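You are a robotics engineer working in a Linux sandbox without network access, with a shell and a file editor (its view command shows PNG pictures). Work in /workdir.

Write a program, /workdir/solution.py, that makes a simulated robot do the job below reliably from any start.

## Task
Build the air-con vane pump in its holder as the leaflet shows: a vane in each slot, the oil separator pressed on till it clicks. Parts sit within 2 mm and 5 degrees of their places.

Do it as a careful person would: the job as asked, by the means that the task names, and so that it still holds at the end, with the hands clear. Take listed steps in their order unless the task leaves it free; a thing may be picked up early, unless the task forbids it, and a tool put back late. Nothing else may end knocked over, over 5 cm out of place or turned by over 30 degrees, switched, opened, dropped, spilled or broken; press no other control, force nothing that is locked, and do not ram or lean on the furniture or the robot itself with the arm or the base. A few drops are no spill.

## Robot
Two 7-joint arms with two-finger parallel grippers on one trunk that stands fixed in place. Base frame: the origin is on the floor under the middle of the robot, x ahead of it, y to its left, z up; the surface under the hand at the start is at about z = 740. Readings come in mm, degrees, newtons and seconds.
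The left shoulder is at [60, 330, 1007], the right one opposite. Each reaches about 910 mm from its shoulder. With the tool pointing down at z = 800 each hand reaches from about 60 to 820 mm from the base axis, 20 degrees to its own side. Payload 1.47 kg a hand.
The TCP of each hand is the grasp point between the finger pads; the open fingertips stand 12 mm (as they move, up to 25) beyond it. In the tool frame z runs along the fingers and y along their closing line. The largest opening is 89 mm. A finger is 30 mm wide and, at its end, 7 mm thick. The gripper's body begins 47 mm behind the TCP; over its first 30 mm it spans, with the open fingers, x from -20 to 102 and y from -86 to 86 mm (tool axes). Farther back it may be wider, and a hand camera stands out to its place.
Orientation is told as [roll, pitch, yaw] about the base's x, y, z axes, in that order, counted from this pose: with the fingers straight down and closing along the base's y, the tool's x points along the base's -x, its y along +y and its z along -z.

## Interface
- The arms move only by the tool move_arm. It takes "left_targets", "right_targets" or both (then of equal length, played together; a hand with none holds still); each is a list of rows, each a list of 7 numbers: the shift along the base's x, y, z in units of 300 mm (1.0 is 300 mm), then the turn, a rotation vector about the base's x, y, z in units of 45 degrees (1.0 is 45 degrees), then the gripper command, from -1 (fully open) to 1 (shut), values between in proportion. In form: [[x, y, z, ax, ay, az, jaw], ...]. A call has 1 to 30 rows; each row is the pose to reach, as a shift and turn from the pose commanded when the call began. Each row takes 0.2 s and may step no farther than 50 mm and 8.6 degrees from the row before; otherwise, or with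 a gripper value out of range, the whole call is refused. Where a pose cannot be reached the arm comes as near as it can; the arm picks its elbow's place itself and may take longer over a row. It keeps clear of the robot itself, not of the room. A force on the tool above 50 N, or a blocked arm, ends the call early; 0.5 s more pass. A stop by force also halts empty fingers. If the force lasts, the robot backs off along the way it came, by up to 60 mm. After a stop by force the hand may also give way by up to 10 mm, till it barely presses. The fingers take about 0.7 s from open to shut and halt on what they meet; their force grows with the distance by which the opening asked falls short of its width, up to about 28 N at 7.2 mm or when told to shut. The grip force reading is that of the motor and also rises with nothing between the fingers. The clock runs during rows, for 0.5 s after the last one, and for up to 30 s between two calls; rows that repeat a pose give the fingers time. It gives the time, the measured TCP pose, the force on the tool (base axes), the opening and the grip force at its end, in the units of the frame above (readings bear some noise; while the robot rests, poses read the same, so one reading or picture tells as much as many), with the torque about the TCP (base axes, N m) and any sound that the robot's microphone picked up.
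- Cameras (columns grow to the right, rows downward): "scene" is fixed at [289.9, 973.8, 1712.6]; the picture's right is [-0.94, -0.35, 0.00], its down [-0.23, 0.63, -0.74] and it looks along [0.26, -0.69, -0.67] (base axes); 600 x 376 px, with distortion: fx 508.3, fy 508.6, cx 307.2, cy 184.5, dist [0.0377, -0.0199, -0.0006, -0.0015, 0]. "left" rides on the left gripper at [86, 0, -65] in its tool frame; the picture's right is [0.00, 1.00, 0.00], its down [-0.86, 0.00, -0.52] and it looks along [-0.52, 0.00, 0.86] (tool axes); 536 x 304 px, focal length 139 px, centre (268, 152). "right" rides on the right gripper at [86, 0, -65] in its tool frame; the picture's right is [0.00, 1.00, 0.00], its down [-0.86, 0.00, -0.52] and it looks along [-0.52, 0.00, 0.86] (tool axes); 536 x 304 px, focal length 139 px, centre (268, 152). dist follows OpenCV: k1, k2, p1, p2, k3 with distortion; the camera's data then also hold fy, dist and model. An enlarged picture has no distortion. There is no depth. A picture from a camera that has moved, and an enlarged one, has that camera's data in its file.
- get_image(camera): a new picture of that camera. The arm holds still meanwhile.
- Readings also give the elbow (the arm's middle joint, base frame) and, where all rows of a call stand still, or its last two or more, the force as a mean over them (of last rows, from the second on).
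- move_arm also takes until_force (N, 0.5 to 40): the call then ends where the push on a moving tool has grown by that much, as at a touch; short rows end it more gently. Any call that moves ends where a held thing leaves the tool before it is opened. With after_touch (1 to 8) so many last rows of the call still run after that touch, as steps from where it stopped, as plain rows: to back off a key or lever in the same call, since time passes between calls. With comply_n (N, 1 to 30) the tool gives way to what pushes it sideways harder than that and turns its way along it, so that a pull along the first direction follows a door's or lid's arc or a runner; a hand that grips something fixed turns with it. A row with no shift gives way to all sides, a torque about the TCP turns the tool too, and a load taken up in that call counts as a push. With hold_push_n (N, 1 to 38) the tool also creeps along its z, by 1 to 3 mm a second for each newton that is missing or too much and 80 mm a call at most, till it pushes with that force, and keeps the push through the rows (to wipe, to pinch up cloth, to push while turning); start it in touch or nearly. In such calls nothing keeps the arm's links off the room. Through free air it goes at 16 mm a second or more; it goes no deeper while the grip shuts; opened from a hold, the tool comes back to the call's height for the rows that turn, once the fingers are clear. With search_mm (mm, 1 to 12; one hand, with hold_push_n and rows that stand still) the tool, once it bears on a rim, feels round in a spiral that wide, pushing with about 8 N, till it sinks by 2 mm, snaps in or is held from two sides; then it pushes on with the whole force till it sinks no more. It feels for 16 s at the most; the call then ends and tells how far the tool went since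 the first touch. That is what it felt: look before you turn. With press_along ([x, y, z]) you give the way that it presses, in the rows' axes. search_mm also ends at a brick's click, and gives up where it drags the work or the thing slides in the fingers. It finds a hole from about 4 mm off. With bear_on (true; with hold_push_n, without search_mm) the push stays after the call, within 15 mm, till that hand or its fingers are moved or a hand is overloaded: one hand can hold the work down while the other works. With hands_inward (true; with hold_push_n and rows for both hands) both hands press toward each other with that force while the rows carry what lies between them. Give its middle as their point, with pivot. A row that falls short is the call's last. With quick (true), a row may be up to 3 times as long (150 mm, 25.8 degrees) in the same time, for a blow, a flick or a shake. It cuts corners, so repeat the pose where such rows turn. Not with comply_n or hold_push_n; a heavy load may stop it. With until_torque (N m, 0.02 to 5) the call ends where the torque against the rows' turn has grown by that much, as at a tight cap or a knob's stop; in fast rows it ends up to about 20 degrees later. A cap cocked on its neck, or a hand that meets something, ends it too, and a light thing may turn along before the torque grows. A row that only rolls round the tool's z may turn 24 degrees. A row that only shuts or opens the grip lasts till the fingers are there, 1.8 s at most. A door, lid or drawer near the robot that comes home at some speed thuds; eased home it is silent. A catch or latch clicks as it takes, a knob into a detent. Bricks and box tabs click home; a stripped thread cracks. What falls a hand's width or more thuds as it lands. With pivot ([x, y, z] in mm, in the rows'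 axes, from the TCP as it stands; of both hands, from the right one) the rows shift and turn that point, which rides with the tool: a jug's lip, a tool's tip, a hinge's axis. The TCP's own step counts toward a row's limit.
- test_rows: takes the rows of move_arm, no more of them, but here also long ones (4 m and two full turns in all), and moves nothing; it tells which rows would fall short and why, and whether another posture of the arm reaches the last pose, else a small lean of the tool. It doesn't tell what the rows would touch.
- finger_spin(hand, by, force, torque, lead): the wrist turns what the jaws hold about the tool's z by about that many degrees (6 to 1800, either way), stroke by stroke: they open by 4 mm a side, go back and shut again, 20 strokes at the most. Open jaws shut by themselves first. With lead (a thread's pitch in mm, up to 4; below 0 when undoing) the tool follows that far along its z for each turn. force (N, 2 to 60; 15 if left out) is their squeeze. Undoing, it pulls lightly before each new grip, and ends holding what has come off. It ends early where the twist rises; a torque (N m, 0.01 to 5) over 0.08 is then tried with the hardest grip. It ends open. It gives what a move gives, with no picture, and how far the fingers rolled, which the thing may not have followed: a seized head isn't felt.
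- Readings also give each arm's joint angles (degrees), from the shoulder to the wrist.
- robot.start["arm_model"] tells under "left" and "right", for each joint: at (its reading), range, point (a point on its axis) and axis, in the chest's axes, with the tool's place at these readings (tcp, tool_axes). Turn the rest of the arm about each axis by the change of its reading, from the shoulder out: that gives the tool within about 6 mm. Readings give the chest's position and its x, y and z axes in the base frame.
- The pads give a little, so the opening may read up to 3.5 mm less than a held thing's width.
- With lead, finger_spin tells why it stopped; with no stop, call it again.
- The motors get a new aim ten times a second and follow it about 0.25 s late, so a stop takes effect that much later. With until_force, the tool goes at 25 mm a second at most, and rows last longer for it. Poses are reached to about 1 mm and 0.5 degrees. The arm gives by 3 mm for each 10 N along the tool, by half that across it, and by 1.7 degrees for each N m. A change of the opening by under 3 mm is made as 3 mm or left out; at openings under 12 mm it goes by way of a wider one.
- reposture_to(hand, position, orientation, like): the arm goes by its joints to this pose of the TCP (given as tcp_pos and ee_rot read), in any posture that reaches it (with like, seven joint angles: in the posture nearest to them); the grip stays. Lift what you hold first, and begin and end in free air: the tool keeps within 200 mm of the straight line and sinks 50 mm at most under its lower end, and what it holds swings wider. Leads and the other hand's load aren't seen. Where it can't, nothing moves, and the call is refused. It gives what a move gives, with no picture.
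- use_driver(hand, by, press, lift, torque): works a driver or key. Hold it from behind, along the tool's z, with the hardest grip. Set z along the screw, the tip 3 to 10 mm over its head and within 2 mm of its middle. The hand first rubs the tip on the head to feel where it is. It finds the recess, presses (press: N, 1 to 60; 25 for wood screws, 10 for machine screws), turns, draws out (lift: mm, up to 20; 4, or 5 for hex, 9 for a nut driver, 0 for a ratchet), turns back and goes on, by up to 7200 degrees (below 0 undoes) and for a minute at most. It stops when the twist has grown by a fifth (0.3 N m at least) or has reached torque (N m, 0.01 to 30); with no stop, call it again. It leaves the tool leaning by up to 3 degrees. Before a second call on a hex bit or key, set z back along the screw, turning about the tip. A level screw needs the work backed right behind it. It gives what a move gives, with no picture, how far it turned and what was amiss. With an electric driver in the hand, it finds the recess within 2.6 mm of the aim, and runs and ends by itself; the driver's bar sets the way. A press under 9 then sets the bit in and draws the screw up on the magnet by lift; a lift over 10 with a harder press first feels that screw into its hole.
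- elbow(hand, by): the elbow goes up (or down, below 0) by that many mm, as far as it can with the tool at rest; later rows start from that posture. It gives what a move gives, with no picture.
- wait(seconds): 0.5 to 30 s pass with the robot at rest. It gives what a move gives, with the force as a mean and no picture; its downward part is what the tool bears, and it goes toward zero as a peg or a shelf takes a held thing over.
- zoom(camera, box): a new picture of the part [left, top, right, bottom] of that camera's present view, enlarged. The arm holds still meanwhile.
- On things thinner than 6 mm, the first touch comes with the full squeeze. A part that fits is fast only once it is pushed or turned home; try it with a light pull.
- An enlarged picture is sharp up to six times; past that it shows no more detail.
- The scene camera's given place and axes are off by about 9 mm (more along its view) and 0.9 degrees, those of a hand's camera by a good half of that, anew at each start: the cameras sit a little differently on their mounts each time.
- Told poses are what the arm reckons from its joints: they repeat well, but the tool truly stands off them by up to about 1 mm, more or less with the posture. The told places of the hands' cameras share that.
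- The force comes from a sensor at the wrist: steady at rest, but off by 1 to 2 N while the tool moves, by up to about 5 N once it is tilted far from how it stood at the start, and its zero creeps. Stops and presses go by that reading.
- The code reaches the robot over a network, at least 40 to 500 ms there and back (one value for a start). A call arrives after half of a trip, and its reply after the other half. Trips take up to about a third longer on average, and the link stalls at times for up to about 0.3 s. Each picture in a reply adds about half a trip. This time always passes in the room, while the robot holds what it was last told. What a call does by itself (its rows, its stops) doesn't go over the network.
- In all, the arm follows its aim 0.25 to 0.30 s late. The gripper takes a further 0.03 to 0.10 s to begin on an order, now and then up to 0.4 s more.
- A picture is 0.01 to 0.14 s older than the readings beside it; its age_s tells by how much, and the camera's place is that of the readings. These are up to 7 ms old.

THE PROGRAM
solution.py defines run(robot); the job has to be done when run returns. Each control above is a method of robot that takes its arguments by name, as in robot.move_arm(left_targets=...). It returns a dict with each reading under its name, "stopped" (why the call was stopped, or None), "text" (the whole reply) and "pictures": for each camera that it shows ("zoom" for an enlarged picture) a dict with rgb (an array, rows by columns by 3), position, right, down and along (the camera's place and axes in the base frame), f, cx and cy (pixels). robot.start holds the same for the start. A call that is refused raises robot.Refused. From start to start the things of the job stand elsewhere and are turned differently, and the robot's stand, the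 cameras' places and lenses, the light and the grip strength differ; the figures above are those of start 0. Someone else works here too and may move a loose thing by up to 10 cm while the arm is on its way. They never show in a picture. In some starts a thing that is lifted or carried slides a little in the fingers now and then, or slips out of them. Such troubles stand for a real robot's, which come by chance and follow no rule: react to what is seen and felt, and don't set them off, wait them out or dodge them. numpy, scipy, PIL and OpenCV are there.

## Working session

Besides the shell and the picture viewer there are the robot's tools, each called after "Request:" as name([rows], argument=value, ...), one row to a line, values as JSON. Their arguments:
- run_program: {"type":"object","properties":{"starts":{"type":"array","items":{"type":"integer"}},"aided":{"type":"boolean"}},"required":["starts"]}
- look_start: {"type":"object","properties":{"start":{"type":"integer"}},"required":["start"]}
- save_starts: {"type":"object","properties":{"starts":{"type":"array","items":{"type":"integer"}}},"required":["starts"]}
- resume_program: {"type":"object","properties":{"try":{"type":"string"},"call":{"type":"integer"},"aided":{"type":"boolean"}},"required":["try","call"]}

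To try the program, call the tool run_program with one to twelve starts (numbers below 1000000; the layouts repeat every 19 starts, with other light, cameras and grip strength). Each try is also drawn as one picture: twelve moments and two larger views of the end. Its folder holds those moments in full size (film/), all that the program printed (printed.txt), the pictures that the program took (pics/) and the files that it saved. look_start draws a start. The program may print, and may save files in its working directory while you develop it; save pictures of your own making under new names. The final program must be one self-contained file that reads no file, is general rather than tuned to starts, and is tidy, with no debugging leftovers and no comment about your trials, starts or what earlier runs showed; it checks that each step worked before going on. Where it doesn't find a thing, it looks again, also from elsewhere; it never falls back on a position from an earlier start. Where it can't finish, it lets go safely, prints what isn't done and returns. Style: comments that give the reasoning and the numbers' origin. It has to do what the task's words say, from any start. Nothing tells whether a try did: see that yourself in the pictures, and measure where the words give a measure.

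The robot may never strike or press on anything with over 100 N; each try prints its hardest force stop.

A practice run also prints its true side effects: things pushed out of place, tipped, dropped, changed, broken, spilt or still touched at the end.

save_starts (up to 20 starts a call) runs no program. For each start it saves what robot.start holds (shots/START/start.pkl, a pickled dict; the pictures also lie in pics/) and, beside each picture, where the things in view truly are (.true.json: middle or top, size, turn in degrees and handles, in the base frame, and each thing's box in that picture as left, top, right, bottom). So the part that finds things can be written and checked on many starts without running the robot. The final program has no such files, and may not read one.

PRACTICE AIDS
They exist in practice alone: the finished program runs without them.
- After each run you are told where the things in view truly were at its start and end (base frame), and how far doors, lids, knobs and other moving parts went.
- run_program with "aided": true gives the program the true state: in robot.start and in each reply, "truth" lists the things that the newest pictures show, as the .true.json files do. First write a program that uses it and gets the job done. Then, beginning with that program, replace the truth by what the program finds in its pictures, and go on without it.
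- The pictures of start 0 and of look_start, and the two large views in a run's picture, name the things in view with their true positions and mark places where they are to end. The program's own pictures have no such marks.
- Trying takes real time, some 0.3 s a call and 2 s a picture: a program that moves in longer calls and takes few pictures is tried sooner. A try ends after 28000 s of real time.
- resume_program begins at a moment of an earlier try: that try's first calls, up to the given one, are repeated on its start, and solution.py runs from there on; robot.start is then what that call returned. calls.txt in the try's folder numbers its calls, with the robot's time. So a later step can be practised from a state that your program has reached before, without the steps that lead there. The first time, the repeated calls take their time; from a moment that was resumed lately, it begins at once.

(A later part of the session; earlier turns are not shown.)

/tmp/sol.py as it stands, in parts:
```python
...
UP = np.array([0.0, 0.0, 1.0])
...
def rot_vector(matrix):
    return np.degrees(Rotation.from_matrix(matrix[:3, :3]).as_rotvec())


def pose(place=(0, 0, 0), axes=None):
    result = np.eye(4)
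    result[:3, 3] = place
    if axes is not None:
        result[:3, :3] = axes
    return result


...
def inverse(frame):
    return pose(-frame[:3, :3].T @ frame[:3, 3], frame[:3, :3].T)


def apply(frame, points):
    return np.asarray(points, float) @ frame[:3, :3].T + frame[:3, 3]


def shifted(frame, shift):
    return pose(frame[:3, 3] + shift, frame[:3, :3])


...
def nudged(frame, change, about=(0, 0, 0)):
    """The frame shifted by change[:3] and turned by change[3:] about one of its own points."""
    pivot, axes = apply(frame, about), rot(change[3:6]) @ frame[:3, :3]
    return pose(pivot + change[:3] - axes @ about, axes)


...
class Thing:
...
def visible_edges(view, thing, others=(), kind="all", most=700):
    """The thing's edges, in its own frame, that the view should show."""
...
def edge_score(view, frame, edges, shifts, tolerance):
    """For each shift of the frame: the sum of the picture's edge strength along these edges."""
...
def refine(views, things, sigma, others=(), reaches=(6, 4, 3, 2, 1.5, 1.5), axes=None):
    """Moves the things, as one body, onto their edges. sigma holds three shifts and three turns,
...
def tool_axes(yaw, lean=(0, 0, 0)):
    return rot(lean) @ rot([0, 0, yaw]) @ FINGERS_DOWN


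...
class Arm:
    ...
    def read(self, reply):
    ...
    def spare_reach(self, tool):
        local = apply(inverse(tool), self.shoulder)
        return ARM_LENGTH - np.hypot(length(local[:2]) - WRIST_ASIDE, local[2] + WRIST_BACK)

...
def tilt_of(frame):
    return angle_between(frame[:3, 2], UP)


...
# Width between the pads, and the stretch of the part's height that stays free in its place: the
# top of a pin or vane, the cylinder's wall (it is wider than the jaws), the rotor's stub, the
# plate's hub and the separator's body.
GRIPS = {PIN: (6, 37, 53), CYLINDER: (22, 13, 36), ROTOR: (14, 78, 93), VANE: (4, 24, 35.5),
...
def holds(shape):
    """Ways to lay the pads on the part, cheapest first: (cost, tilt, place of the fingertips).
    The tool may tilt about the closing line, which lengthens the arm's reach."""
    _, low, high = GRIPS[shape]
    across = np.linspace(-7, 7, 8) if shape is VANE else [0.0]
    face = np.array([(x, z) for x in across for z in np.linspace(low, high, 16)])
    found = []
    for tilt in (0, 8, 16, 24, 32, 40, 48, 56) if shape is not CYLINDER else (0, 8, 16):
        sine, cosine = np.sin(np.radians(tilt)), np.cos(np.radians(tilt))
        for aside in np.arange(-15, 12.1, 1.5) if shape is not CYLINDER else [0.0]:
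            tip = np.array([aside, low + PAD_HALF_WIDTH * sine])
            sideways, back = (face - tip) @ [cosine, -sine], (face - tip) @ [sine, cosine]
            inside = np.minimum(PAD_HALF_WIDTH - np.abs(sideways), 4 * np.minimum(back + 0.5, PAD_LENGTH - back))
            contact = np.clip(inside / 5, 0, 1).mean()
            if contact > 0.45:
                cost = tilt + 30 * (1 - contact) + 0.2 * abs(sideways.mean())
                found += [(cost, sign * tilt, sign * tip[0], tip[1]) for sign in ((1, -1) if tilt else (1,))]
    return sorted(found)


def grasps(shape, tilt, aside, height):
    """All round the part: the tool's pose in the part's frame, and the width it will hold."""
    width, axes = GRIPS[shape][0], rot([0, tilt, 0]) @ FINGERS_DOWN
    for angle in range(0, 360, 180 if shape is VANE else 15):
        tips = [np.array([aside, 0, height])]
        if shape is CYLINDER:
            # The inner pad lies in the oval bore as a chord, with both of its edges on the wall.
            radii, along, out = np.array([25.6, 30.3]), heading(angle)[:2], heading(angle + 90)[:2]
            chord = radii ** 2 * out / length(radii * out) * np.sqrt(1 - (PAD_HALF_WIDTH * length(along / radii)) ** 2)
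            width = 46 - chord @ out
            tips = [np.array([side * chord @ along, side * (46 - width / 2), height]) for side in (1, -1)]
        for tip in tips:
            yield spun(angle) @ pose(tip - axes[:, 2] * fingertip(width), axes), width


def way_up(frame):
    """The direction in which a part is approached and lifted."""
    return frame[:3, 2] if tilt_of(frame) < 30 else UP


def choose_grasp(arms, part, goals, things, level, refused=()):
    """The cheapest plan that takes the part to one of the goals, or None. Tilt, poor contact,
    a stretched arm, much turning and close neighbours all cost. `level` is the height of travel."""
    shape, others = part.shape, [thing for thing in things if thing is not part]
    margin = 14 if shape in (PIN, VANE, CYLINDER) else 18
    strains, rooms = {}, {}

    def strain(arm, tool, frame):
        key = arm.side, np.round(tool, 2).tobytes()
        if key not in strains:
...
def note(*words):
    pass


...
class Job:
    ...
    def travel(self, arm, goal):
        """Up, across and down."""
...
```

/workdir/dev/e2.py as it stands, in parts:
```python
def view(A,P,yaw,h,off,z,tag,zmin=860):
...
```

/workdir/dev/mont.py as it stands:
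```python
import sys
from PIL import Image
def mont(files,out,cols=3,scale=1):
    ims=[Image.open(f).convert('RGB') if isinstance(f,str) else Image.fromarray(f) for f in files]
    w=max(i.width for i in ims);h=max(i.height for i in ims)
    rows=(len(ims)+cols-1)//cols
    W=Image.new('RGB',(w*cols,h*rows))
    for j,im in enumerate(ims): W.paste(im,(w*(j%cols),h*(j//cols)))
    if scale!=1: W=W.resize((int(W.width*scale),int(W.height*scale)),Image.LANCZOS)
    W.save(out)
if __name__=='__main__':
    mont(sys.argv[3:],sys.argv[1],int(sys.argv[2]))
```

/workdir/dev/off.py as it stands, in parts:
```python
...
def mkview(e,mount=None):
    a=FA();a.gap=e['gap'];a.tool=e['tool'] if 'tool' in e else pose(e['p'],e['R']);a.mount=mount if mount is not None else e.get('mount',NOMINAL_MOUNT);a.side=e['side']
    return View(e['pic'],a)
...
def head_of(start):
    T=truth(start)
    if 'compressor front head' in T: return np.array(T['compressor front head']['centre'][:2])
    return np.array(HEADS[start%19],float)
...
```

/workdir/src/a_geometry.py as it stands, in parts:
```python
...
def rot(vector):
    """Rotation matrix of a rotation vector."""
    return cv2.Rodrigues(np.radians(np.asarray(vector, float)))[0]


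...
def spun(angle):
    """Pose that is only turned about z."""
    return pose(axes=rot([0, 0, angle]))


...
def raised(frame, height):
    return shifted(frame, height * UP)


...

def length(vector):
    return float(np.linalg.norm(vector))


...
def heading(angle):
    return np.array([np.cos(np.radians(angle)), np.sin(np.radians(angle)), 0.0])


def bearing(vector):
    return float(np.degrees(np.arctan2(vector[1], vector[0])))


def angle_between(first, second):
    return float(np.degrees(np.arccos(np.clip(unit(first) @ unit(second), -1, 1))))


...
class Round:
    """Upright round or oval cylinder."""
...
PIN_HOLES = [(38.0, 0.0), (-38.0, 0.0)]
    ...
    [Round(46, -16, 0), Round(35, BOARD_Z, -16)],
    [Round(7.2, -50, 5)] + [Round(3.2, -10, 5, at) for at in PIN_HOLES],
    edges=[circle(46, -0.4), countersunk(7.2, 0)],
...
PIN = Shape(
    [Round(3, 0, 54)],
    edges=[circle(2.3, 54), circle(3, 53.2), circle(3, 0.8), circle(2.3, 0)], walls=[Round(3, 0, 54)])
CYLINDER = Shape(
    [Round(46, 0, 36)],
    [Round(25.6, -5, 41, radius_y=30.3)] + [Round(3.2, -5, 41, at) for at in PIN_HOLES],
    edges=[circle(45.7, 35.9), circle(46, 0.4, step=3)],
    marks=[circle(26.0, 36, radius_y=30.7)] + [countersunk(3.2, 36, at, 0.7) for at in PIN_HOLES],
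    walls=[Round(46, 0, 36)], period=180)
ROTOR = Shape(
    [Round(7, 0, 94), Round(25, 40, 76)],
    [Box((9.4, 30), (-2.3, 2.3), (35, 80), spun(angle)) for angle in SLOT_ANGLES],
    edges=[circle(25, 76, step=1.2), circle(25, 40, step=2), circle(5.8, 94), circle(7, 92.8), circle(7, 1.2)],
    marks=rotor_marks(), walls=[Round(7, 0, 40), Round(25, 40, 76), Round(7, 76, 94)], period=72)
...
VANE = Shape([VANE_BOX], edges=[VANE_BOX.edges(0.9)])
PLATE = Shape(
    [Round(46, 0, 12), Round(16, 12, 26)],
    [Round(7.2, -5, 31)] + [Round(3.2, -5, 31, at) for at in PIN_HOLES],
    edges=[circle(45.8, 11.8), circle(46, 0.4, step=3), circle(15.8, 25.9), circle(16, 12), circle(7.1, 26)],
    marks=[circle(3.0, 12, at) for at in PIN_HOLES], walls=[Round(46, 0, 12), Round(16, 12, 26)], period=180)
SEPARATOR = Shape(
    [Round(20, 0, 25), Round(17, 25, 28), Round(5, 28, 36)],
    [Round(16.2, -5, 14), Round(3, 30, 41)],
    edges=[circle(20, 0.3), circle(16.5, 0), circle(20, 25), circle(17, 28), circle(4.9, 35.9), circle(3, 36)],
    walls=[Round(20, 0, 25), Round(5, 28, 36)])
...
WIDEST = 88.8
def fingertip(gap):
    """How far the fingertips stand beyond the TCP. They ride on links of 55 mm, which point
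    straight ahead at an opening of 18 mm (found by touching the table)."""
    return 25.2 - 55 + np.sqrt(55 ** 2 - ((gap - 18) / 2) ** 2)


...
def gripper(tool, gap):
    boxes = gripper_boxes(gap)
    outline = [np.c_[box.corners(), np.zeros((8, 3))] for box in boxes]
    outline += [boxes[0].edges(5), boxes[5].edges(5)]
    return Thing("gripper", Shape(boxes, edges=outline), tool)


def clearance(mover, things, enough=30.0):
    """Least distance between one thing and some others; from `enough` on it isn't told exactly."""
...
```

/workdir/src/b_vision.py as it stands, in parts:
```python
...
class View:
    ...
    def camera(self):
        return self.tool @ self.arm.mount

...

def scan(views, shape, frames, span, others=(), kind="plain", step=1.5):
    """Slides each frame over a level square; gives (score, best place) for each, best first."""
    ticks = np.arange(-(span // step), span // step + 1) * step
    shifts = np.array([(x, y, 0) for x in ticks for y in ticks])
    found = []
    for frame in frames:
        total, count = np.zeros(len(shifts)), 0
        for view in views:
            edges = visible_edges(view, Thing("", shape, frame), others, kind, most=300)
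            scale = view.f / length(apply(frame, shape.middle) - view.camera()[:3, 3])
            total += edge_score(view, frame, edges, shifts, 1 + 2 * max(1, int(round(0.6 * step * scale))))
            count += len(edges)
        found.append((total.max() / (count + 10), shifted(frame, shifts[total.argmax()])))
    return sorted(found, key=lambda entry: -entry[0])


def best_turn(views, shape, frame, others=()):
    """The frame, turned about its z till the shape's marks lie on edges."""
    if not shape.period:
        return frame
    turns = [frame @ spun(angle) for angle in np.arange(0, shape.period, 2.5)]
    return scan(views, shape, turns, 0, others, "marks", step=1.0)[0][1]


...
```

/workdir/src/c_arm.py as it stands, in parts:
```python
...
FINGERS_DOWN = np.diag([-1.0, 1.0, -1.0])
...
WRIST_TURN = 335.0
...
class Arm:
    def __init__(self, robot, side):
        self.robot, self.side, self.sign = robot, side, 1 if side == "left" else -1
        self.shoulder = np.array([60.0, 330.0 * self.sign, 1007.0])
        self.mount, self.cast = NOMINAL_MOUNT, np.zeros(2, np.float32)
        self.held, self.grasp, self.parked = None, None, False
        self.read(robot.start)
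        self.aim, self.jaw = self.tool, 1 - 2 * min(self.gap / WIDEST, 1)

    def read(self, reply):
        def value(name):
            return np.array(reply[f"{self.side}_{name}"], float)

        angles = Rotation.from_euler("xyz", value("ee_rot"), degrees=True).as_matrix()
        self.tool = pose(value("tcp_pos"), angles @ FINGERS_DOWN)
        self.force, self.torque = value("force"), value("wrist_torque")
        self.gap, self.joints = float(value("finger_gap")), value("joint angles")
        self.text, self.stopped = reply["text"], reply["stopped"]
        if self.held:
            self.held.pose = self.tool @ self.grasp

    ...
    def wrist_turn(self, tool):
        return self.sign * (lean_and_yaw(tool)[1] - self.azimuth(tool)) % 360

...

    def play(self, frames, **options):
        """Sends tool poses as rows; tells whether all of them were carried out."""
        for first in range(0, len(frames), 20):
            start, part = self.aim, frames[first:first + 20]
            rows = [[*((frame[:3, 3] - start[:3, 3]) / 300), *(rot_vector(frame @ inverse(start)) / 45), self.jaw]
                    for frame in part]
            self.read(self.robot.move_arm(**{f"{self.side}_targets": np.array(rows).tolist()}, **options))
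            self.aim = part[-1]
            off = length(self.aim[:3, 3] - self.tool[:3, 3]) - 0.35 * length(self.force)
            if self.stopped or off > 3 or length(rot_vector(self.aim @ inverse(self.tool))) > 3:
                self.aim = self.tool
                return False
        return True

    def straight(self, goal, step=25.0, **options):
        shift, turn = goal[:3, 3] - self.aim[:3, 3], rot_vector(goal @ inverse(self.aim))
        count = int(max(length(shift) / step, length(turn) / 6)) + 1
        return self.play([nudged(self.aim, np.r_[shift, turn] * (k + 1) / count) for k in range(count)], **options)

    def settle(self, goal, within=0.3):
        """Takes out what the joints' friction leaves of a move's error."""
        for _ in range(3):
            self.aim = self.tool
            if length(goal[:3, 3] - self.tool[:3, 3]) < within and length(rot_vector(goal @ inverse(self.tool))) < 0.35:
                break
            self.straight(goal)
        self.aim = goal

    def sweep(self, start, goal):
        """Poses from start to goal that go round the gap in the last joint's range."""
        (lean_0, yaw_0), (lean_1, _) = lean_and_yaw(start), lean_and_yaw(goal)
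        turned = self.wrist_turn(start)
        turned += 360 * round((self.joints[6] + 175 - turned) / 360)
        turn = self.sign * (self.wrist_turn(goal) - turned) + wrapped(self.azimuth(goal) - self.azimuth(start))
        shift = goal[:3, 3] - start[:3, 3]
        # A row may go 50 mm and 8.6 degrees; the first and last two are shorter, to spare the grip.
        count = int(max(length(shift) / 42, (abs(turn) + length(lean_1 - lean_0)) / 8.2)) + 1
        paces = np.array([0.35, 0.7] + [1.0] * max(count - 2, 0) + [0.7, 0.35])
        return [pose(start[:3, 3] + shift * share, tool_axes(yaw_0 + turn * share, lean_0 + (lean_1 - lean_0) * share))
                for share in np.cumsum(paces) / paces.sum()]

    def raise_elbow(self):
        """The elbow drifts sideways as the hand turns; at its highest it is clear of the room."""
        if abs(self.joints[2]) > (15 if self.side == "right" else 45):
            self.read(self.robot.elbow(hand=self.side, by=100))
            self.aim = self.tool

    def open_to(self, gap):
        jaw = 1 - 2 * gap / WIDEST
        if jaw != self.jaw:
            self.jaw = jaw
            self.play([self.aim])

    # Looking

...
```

```bash
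cd /workdir; cat > /tmp/t.py <<'E'
exec(open('/workdir/dev/off.py').read())
class R: pass
import pickle
for s in range(19):
    h=head_of(s); st=pickle.load(open(f'shots/{s}/start.pkl','rb'))
    r=R(); r.start=st
    arms=[Arm(r,'left'),Arm(r,'right')]
    out=[]
    for p in ([38,0,48],[0,0,84]):
        top=np.r_[h,798]+p
        out.append([round(max(a.spare_reach(pose(top+UP*(24.45+dz),tool_axes(0))) for a in arms)) for dz in (0,15,55)])
    print(s,h,out)
print([k for k in st if k not in('pictures','arm_model')])
E
python3 /tmp/t.py
```

```text
0 [647.  90.] [[45, 42, 33], [72, 68, 56]]
1 [697.  90.] [[-1, -4, -12], [27, 23, 12]]
2 [597.  90.] [[91, 88, 77], [116, 112, 99]]
3 [647.  40.] [[26, 23, 14], [52, 48, 36]]
4 [697.  90.] [[-1, -4, -12], [27, 23, 12]]
5 [647. -10.] [[13, 10, 1], [39, 35, 23]]
6 [597.  90.] [[91, 88, 77], [116, 112, 99]]
7 [597. -60.] [[79, 76, 66], [104, 100, 87]]
8 [647. -60.] [[34, 31, 22], [60, 56, 44]]
9 [697. 140.] [[14, 11, 2], [42, 39, 27]]
10 [647.  40.] [[26, 23, 14], [52, 48, 36]]
11 [647.  40.] [[26, 23, 14], [52, 48, 36]]
12 [597.  40.] [[70, 67, 57], [95, 91, 78]]
13 [597.  90.] [[91, 88, 77], [116, 112, 99]]
14 [597. -10.] [[57, 54, 44], [81, 77, 64]]
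15 [647. -10.] [[13, 10, 1], [39, 35, 23]]
16 [597.  90.] [[91, 88, 77], [116, 112, 99]]
17 [597.  90.] [[91, 88, 77], [116, 112, 99]]
18 [597. -60.] [[79, 76, 66], [104, 100, 87]]
['stopped', 'text', 'time', 'left_tcp_pos', 'left_ee_rot', 'left_force', 'left_wrist_torque', 'left_finger_gap', 'left_gripper_force', 'left_joint angles', 'left_elbow', 'right_tcp_pos', 'right_ee_rot', 'right_force', 'right_wrist_torque', 'right_finger_gap', 'right_gripper_force', 'right_joint angles', 'right_elbow', 'chest position', 'chest axes']
```

```bash
cd /workdir; python3 dev/show.py 008 22 23 25 26 29 33 36 52 56 c3
```

```text
(no output)
```

View /workdir/dev/a.png

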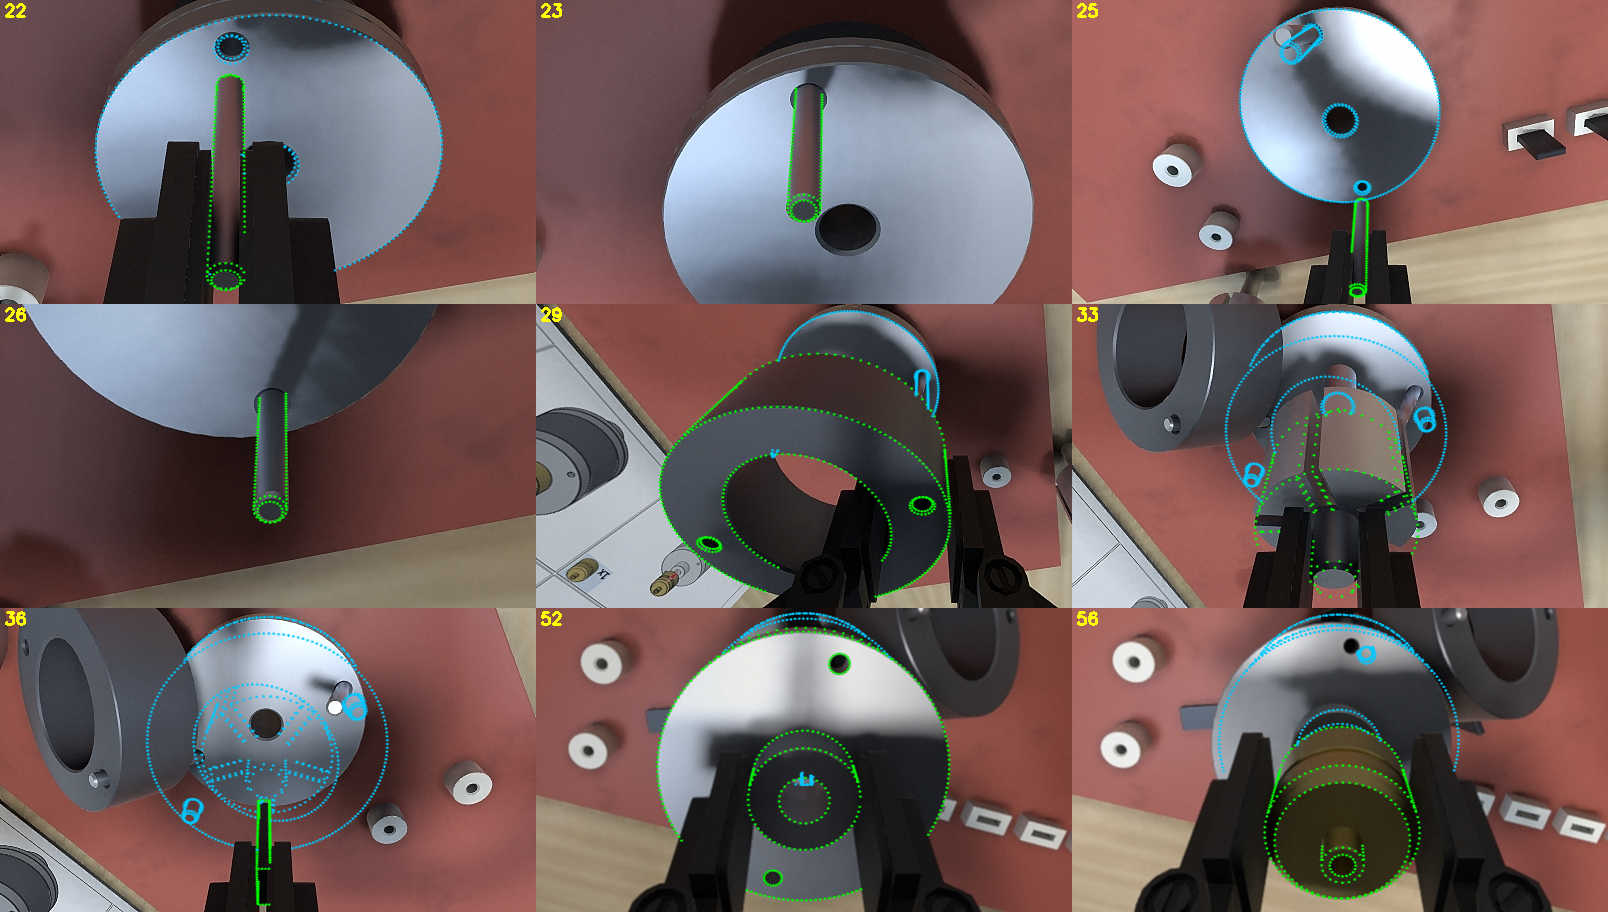

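```bash
cd /workdir; python3 dev/show.py 008 33 c1 k2 raw; cp dev/a.png dev/b.png; python3 dev/show.py 008 32 33 c2 k2; python3 - <<'E'
import cv2,numpy as np
a=cv2.imread('/workdir/dev/a.png');b=cv2.imread('/workdir/dev/b.png')
b=cv2.convertScaleAbs(b,alpha=1.6)
c=np.zeros((a.shape[0]+b.shape[0],a.shape[1],3),np.uint8);c[:a.shape[0]]=a;c[a.shape[0]:,:b.shape[1]]=b
cv2.imwrite('/workdir/dev/a.png',c)
E
```

```text
(no output)
```

View /workdir/dev/a.png

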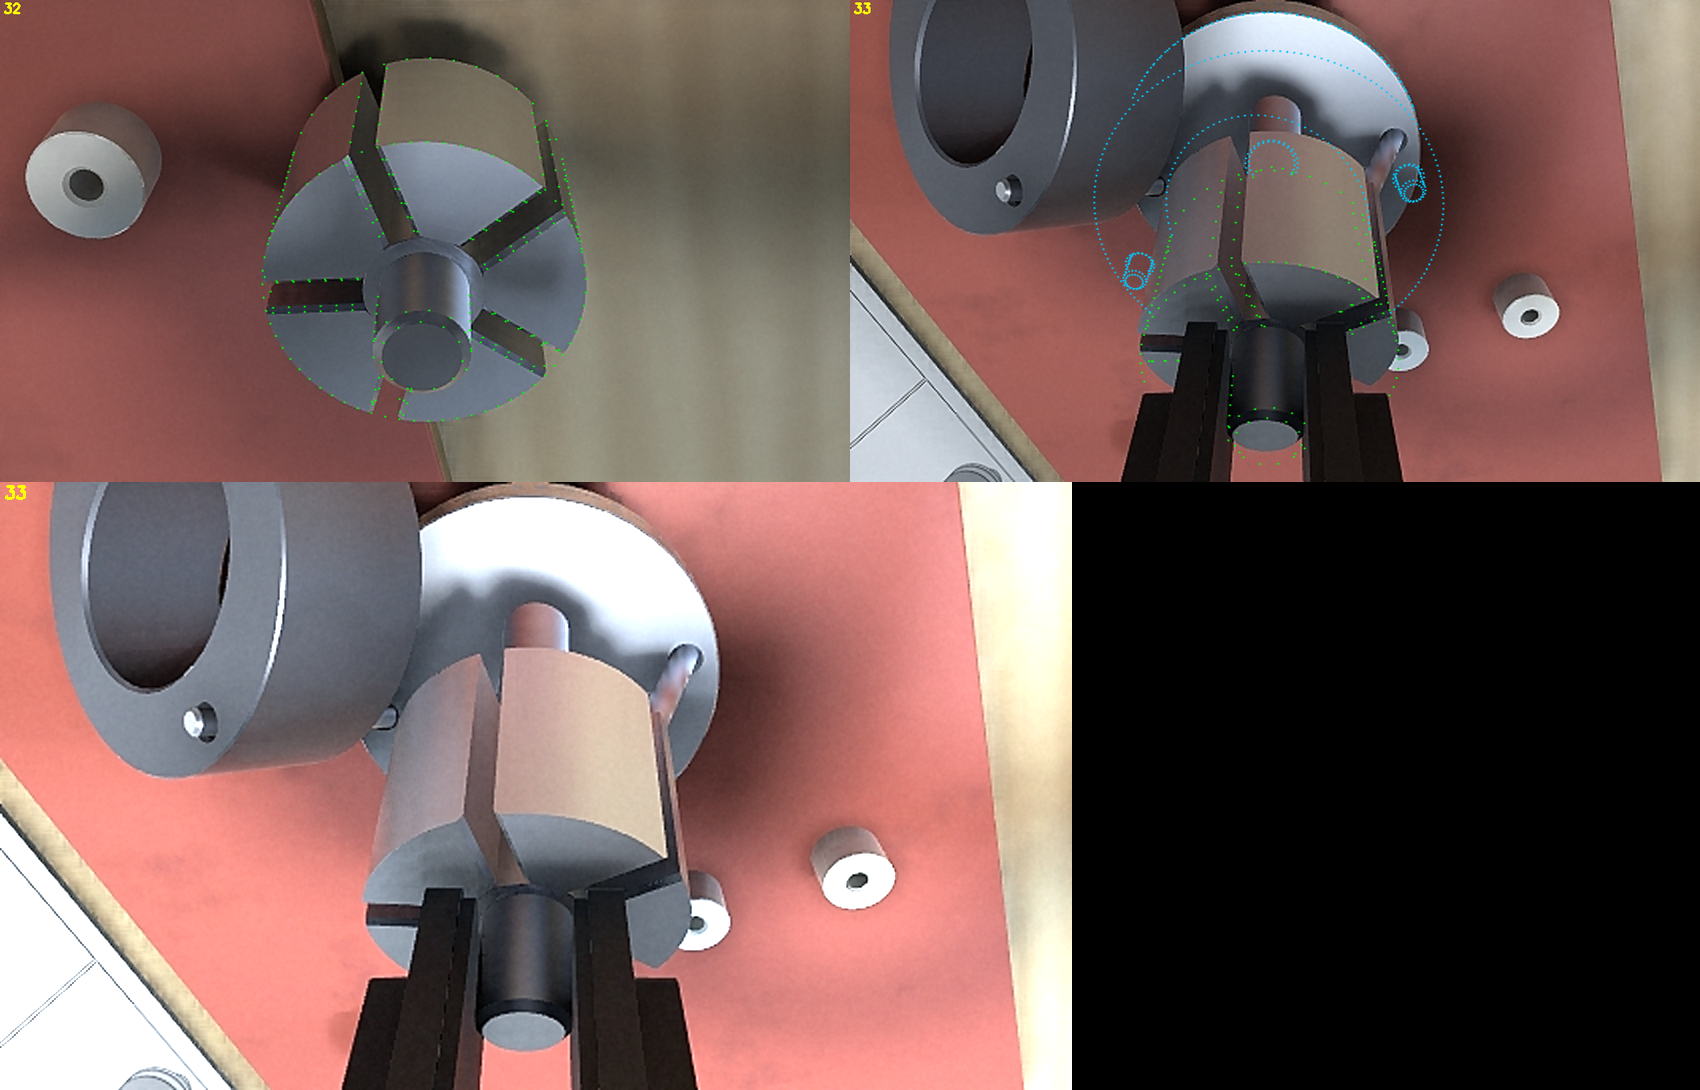

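```bash
cd /workdir; cat > /tmp/t.py <<'E'
exec(open('/workdir/dev/off.py').read())
import time
L=pickle.load(open('runs/008_start0/log.pkl','rb'))
def hold_scan(view,part,pivot):
    ax=view.tool[:3,:3]
    ticks=np.arange(-9,9.1,1.5)
    shifts=np.array([(x,0,z) for x in ticks for z in ticks])@ax.T
    out=[]
    for pitch in np.arange(-24,25,3):
        fr=nudged(part.pose,np.r_[0,0,0,pitch*ax[:,1]],pivot)
        ed=visible_edges(view,Thing('',part.shape,fr),most=300)
        sc=edge_score(view,fr,ed,shifts,5)/(len(ed)+10)
        out.append((sc.max(),pitch,shifts[sc.argmax()]@ax,shifted(fr,shifts[sc.argmax()])))
    return sorted(out,key=lambda o:-o[0])
for i in (22,25,29,33,36,39,52,56):
    e=L[i];v=mkview(e);n,p=e['fits'][0]['before'][0]
    part=Thing('',globals()[n],p)
    piv=apply(inverse(p)@v.tool,[0,0,17])
    t=time.time();o=hold_scan(v,part,piv)
    print(i,n,round(time.time()-t,2),[(round(a,2),int(b),c[::2].round(1).tolist()) for a,b,c,_ in o[:3]])
    for k in range(3):
        part.pose=o[k][3]
        fr,sh=refine([v],[part],[4,.5,4,1,6,3*bool(part.shape.period)],axes=v.tool[:3,:3])
        print('   ',(apply(fr,piv)-apply(p,piv))@v.tool[:3,:3],rot_vector(fr@inverse(p))@v.tool[:3,:3],round(sh,2))
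E
python3 /tmp/t.py
```

```text
22 PIN 0.19 [(np.float32(0.83), 3, [-6.0, 4.5]), (np.float32(0.81), 0, [-1.5, -0.0]), (np.float32(0.81), 6, [-9.0, 7.5])]
    [-4.35 -0.01  2.94] [0.08 2.34 0.  ] 0.61
    [-1.46  0.14  0.4 ] [ 0.27  0.68 -0.  ] 0.61
    [-8.09 -0.03  6.23] [0.02 4.52 0.  ] 0.54
25 PIN 0.18 [(np.float32(0.88), 3, [-3.0, 1.5]), (np.float32(0.88), 0, [1.5, -1.5]), (np.float32(0.88), 6, [-9.0, 7.5])]
    [-1.3  -0.51  0.8 ] [-0.54  0.68 -0.01] 0.91
    [ 1.52 -0.37 -1.81] [-0.54 -0.74 -0.  ] 0.84
    [-8.18 -0.48  6.95] [0.01 4.34 0.  ] 0.66
29 CYLINDER 0.22 [(np.float32(0.9), 0, [0.0, 0.0]), (np.float32(0.78), -3, [-1.5, -0.0]), (np.float32(0.78), 3, [0.0, 0.0])]
    [-0.43  0.03  0.25] [0.1  0.3  0.17] 0.82
    [-0.36 -0.01  0.19] [0.02 0.13 0.17] 0.81
    [-0.31 -0.01  0.1 ] [-0.03  0.48 -0.06] 0.8
33 ROTOR 0.22 [(np.float32(0.7), 15, [1.5, 1.5]), (np.float32(0.68), 18, [-0.0, 3.0]), (np.float32(0.67), 12, [1.5, 1.5])]
    [ 1.32 -0.02  1.63] [-0.24 14.53  1.39] 0.59
    [1.28 0.   1.67] [-0.25 14.55  1.17] 0.59
    [ 1.33 -0.02  1.61] [-0.24 14.5   1.37] 0.59
36 VANE 0.21 [(np.float32(0.88), 0, [-4.5, 3.0]), (np.float32(0.87), 3, [-6.0, 4.5]), (np.float32(0.87), -3, [-1.5, 0.0])]
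    [-4.71 -0.05  3.69] [ 0.5   0.86 -0.  ] 0.63
    [-7.69 -0.03  5.95] [0.67 5.03 0.02] 0.68
    [-3.06  0.19  1.75] [ 0.87 -0.01 -0.02] 0.69
39 VANE 0.21 [(np.float32(0.86), -15, [6.0, -3.0]), (np.float32(0.86), -3, [-1.5, -0.0]), (np.float32(0.86), -6, [1.5, -3.0])]
    [ 4.74  0.42 -1.01] [  0.97 -13.38  -0.13] 0.61
    [-2.66 -0.04  1.17] [ 0.57 -0.71 -0.01] 0.64
    [ 0.29 -0.02 -1.52] [ 0.55 -3.46 -0.03] 0.56
52 PLATE 0.2 [(np.float32(0.88), 0, [-1.5, 1.5]), (np.float32(0.86), -3, [-0.0, 1.5]), (np.float32(0.83), 3, [-1.5, 0.0])]
    [-0.79  0.09  1.13] [-0.2  -0.37  0.55] 0.76
    [-0.78  0.09  1.14] [-0.2  -0.38  0.56] 0.76
    [-0.79  0.1   1.13] [-0.19 -0.36  0.55] 0.76
56 SEPARATOR 0.17 [(np.float32(0.82), 3, [1.5, -0.0]), (np.float32(0.82), 0, [-0.0, 1.5]), (np.float32(0.79), -3, [-1.5, 1.5])]
    [ 0.62 -0.04  0.27] [-0.25  0.61 -0.01] 0.72
    [ 0.59 -0.05  0.29] [-0.3   0.61  0.  ] 0.73
    [ 0.58 -0.04  0.33] [-0.2   0.47  0.01] 0.71
```

```bash
cd /workdir; python3 - <<'E'
import re
p='src/a_geometry.py';s=open(p).read()
s=s.replace("[Round(3.2, -10, 5, at) for at in PIN_HOLES]","[Round(3.2, -6, 5, at) for at in PIN_HOLES]")
open(p,'w').write(s)

p='src/c_arm.py';s=open(p).read()
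old=s[s.index("    def play(self"):s.index("    def straight(")]
new='''    def send(self, changes, **options):
        """One call of move_arm; each change is a shift and a rotation vector."""
        rows = [[*(change[:3] / 300), *(change[3:] / 45), self.jaw] for change in changes]
        self.read(self.robot.move_arm(**{f"{self.side}_targets": np.array(rows).tolist()}, **options))

    def play(self, frames, **options):
        """Goes through these tool poses; tells whether it came to the last."""
        for first in range(0, len(frames), 30):
            part = frames[first:first + 30]
            self.send([difference(frame, self.aim) for frame in part], **options)
            self.aim = part[-1]
            miss = difference(self.aim, self.tool)
            if self.stopped or length(miss[:3]) > 3 + 0.8 * length(self.force) or length(miss[3:]) > 3:
                self.aim = self.tool
                return False
        return True

'''
s=s.replace(old,new)
old=s[s.index("    def straight("):s.index("    def sweep(")]
new='''    def straight(self, goal, step=25.0, **options):
        change = difference(goal, self.aim)
        count = int(max(length(change[:3]) / step, length(change[3:]) / 6)) + 1
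        return self.play([nudged(self.aim, change * (k + 1) / count) for k in range(count)], **options)

    def settle(self, goal, within=0.3):
        """Takes out what the joints' friction leaves of a move's error."""
        for _ in range(3):
            miss = difference(goal, self.tool)
            if length(miss[:3]) < within and length(miss[3:]) < 0.35:
                break
            self.aim = self.tool
            self.straight(goal)
        self.aim = goal

    def feel(self, height, force):
        """Goes straight down to that height, or till the push has grown by that force."""
        line = self.aim
        arrived = self.straight(raised(line, height - line[2, 3]), step=4, until_force=force)
        if not arrived:
            self.aim = raised(line, self.tool[2, 3] - line[2, 3])
        return arrived

    def press(self, line, done):
        """Presses down along the line through this pose, harder and harder till done() says so.

        Under a push the arm sags by about 0.9 mm for each newton, slides outward by 0.24 mm and
        leans by 0.065 degrees. That is allowed for, and the rest is taken out between the steps.
        The tool yields to sideways forces, as the board would slide at about 20 N."""
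        outward = heading(bearing(line[:3, 3] - self.shoulder))
        drift = np.r_[0.24 * outward, 0.065 * np.cross(outward, UP)]
        total, last, result = np.zeros(6), 0, False
        for force in (5, 9, 13, 17, 21, 25, 29, 33, 36, 38, 38):
            miss = difference(line, self.tool) + np.r_[0.4 * self.force, 0, 0, 0]
            step = 0.6 * miss * [1, 1, 0, 1, 1, 1] - (force - last) * drift
            self.send([step * share for share in (0.3, 0.6, 0.8, 1, 1, 1)], hold_push_n=force, press_along=[0, 0, -1])
            total, last = total + step, force
            note("press", force, difference(self.tool, line), self.force, self.stopped)
            result = done()
            if result or self.stopped:
                break
        if self.stopped:
            total, last = np.zeros(6), 0
        relief = np.r_[0.9 * last * UP, 0, 0, 0] - total
        self.send([relief * k / 5 for k in range(1, 6)] + [relief + np.r_[12 * UP, 0, 0, 0]])
        self.aim = self.tool
        return result

'''
s=s.replace(old,new)
s=s.replace('''        self.text, self.stopped = reply["text"], reply["stopped"]
''','''        self.stopped = reply["stopped"]
        self.clicks += "click" in reply["text"]
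''')
s=s.replace("self.held, self.grasp, self.parked = None, None, False","self.held, self.grasp, self.parked, self.clicks = None, None, False, 0")
open(p,'w').write(s)

p='src/a_geometry.py';s=open(p).read()
s=s.replace('''def length(vector):''','''def difference(goal, start):
    """The shift and the rotation vector that lead from one pose to another."""
    return np.r_[goal[:3, 3] - start[:3, 3], rot_vector(goal @ inverse(start))]


def length(vector):''')
open(p,'w').write(s)

p='src/b_vision.py';s=open(p).read()
old=s[s.index("def scan("):s.index("def best_turn(")]
new='''def scan(views, shape, frames, span, others=(), kind="plain", step=1.5, plane=((1, 0, 0), (0, 1, 0))):
    """Slides each frame over a square, level unless another plane is given. Gives (score, best
    place) for each, best first."""
    ticks = np.arange(-(span // step), span // step + 1) * step
    shifts = np.array(list(itertools.product(ticks, ticks))) @ np.array(plane, float)
    found = []
    for frame in frames:
        total, count = np.zeros(len(shifts)), 0
        for view in views:
            edges = visible_edges(view, Thing("", shape, frame), others, kind, most=300)
            scale = view.f / length(apply(frame, shape.middle) - view.camera()[:3, 3])
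            total += edge_score(view, frame, edges, shifts, 1 + 2 * max(1, int(round(0.6 * step * scale))))
            count += len(edges)
        found.append((total.max() / (count + 10), shifted(frame, shifts[total.argmax()])))
    return sorted(found, key=lambda entry: -entry[0])


'''
s=s.replace(old,new)
open(p,'w').write(s)
E
cat > src/e_plan.py <<'E'


# ------------------------------------------------------------------------------------------------
# Choosing a hand and a grasp
# ------------------------------------------------------------------------------------------------

# Width between the pads, and the stretch of the part's height that stays free in its place: the
# top of a pin or vane, the cylinder's wall (it is wider than the jaws), the rotor's stub, the
# plate's hub and the separator's body.
GRIPS = {PIN: (6, 37, 53), CYLINDER: (22, 13, 36), ROTOR: (14, 78, 93), VANE: (4, 24, 35.5),
         PLATE: (32, 13.7, 26), SEPARATOR: (40, 4, 25)}
PAD_HALF_WIDTH, PAD_LENGTH = 15.0, 36.0
HOVER = 55.0


class Plan:
    """A hand, its pose in the part's frame, the width that it holds, the part's goal, and how far
    above the goal the part is let go."""

    def __init__(self, arm, grasp, width, goal, early):
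        self.arm, self.grasp, self.width, self.goal, self.early = arm, grasp, width, goal, early


def opening(width):
    """The opening with which the fingers pass a part of that width."""
    return min(width + (14 if width < 25 else 18), WIDEST)


def holds(shape):
    """Ways to lay the pads on the part, cheapest first: (cost, tilt, place of the fingertips).
    The tool may tilt about the closing line, which lengthens the arm's reach."""
    _, low, high = GRIPS[shape]
    across = np.linspace(-7, 7, 8) if shape is VANE else [0.0]
    face = np.array([(x, z) for x in across for z in np.linspace(low, high, 16)])
    found = []
    for tilt in (0, 8, 16, 24, 32, 40, 48, 56) if shape is not CYLINDER else (0, 8, 16):
        sine, cosine = np.sin(np.radians(tilt)), np.cos(np.radians(tilt))
        for aside in np.arange(-15, 12.1, 1.5) if shape is not CYLINDER else [0.0]:
            tip = np.array([aside, low + PAD_HALF_WIDTH * sine])
            sideways, back = (face - tip) @ [cosine, -sine], (face - tip) @ [sine, cosine]
            inside = np.minimum(PAD_HALF_WIDTH - np.abs(sideways), 4 * np.minimum(back + 0.5, PAD_LENGTH - back))
            contact = np.clip(inside / 5, 0, 1).mean()
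            if contact > 0.45:
                cost = tilt + 30 * (1 - contact) + 0.2 * abs(sideways.mean())
                found += [(cost, sign * tilt, sign * tip[0], tip[1]) for sign in ((1, -1) if tilt else (1,))]
    return sorted(found)


def grasps(shape, tilt, aside, height):
    """All round the part: the tool's pose in the part's frame, and the width it will hold."""
    width, axes = GRIPS[shape][0], rot([0, tilt, 0]) @ FINGERS_DOWN
    for angle in range(0, 360, 180 if shape is VANE else 15):
        tips = [np.array([aside, 0, height])]
        if shape is CYLINDER:
            # The inner pad lies in the oval bore as a chord, with both of its edges on the wall.
            radii, along, out = np.array([25.6, 30.3]), heading(angle)[:2], heading(angle + 90)[:2]
            chord = radii ** 2 * out / length(radii * out) * np.sqrt(1 - (PAD_HALF_WIDTH * length(along / radii)) ** 2)
            width = 46 - chord @ out
            tips = [np.array([side * chord @ along, side * (46 - width / 2), height]) for side in (1, -1)]
        for tip in tips:
            yield spun(angle) @ pose(tip - axes[:, 2] * fingertip(width), axes), width


def way_up(frame):
    """The direction in which a part is approached and lifted."""
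    return frame[:3, 2] if tilt_of(frame) < 30 else UP


class Planner:
    """Plans for one part. Tilt, poor contact, a stretched arm, much turning and close neighbours
    all cost. `level` is the height of travel."""

    def __init__(self, arms, part, things, level):
        self.arms, self.part, self.level = arms, part, level
        self.others = [thing for thing in things if thing is not part]
        self.strains, self.rooms = {}, {}

    def strain(self, arm, tool, frame):
        """The cost of reaching this pose and the travel height over it, and the wrist's turn there."""
        key = arm.side, np.round(tool, 2).tobytes()
        if key not in self.strains:
            lowest = min(apply(frame, self.part.shape.points)[:, 2].min(), tool[2, 3] - 30)
            spare = min(arm.spare_reach(raised(tool, height)) for height in (0, max(self.level - lowest, HOVER)))
            turn = arm.wrist_turn(tool)
            cost = 0.6 * max(30 - spare, 0) + 0.02 * max(150 - spare, 0) + 0.3 * max(abs(turn - 170) - 140, 0)
            self.strains[key] = (cost if spare > 8 and 10 < turn < WRIST_TURN - 5 else np.inf), turn
        return self.strains[key]

    def room(self, arm, tool, width):
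        key = arm.side, np.round(tool, 2).tobytes()
        if key not in self.rooms:
            near = self.others + [gripper(one.tool, WIDEST) for one in self.arms if one is not arm and one.parked]
            self.rooms[key] = min(clearance(gripper(tool, gap), near, 10) for gap in (width, opening(width)))
        return self.rooms[key]

    def put_costs(self, arm, grasp, goals, turn):
        for goal in goals:
            cost, put_turn = self.strain(arm, goal @ grasp, goal)
            if cost < np.inf:
                yield cost + 0.03 * abs(put_turn - turn), goal

    def release(self, arm, grasp, width, goal):
        """(cost, how early to let go). A vane slides the last of its way alone, as the fingers
        can't follow it past the rotor's stub."""
        options = [(np.inf, 0)]
        for early in np.arange(14, 27, 2) if self.part.shape is VANE else [0]:
            room = self.room(arm, raised(goal @ grasp, early), width)
            if room > 1.2:
                options.append((0.7 * early + 2 * max(4 - room, 0), early))
        return min(options)

    def for_held(self, arm, width, goals):
        """The cheapest plan for the part as it is in the fingers now, or None."""
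        grasp, best, least = inverse(arm.grasp), None, np.inf
        for cost, goal in self.put_costs(arm, grasp, goals, arm.wrist_turn(arm.tool)):
            if cost < least:
                extra, early = self.release(arm, grasp, width, goal)
                if cost + extra < least:
                    best, least = Plan(arm, grasp, width, goal, early), cost + extra
        return best

    def for_lying(self, goals, refused=()):
        """The cheapest plan that takes the part to one of the goals, or None."""
        part, best, least = self.part, None, np.inf
        for hold_cost, *hold in holds(part.shape):
            if hold_cost > least:
                break
            options = []
            for (grasp, width), arm in itertools.product(list(grasps(part.shape, *hold)), self.arms):
                pick = part.pose @ grasp
                pick_cost, turn = self.strain(arm, pick, part.pose)
                if pick_cost == np.inf or any(arm is other and angle_between(pick[:3, 0], tool[:3, 0]) < 25
                                              and angle_between(pick[:3, 2], tool[:3, 2]) < 6 for other, tool in refused):
                    continue
                pick_cost += hold_cost + 3 * arm.parked + 0.01 * abs(turn - arm.wrist_turn(arm.tool))
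                options += [(pick_cost + cost, arm, grasp, width, goal) for cost, goal in self.put_costs(arm, grasp, goals, turn)]
            for cost, arm, grasp, width, goal in sorted(options, key=lambda option: option[0]):
                if cost >= least:
                    break
                room = self.room(arm, part.pose @ grasp, width)
                if room > 1.0:
                    extra, early = self.release(arm, grasp, width, goal)
                    if cost + extra + 2 * (10 - room) < least:
                        best, least = Plan(arm, grasp, width, goal, early), cost + extra + 2 * (10 - room)
        return best

    def for_pressing(self, arm, top):
        """The pose in which the shut fingertips lie on this point. Where the tool has to tilt, its
        lowest edge goes 1.5 mm past the point, so that it can't slip off."""
        options = []
        for yaw, tilt in itertools.product(range(0, 360, 15), (0, 8, -8, 16, -16)):
            axes = tool_axes(yaw) @ rot([0, tilt, 0])
            tool = pose(top - axes @ [-np.sign(tilt) * (PAD_HALF_WIDTH - 1.5), 0, fingertip(0)], axes)
            cost, turn = self.strain(arm, tool, self.part.pose)
            options.append((cost + abs(tilt) + 0.03 * abs(turn - arm.wrist_turn(arm.tool)), tool))
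        cost, tool = min(options, key=lambda option: option[0])
        return tool if cost < np.inf else None
E
python3 - <<'E'
exec(open('/workdir/dev/off.py').read())
for tilt in (8,-8):
    axes = tool_axes(0) @ rot([0, tilt, 0]); print(tilt, axes@[-np.sign(tilt)*15,0,0])
E
```

```text
8 [14.85  0.   -2.09]
-8 [-14.85   0.    -2.09]
```

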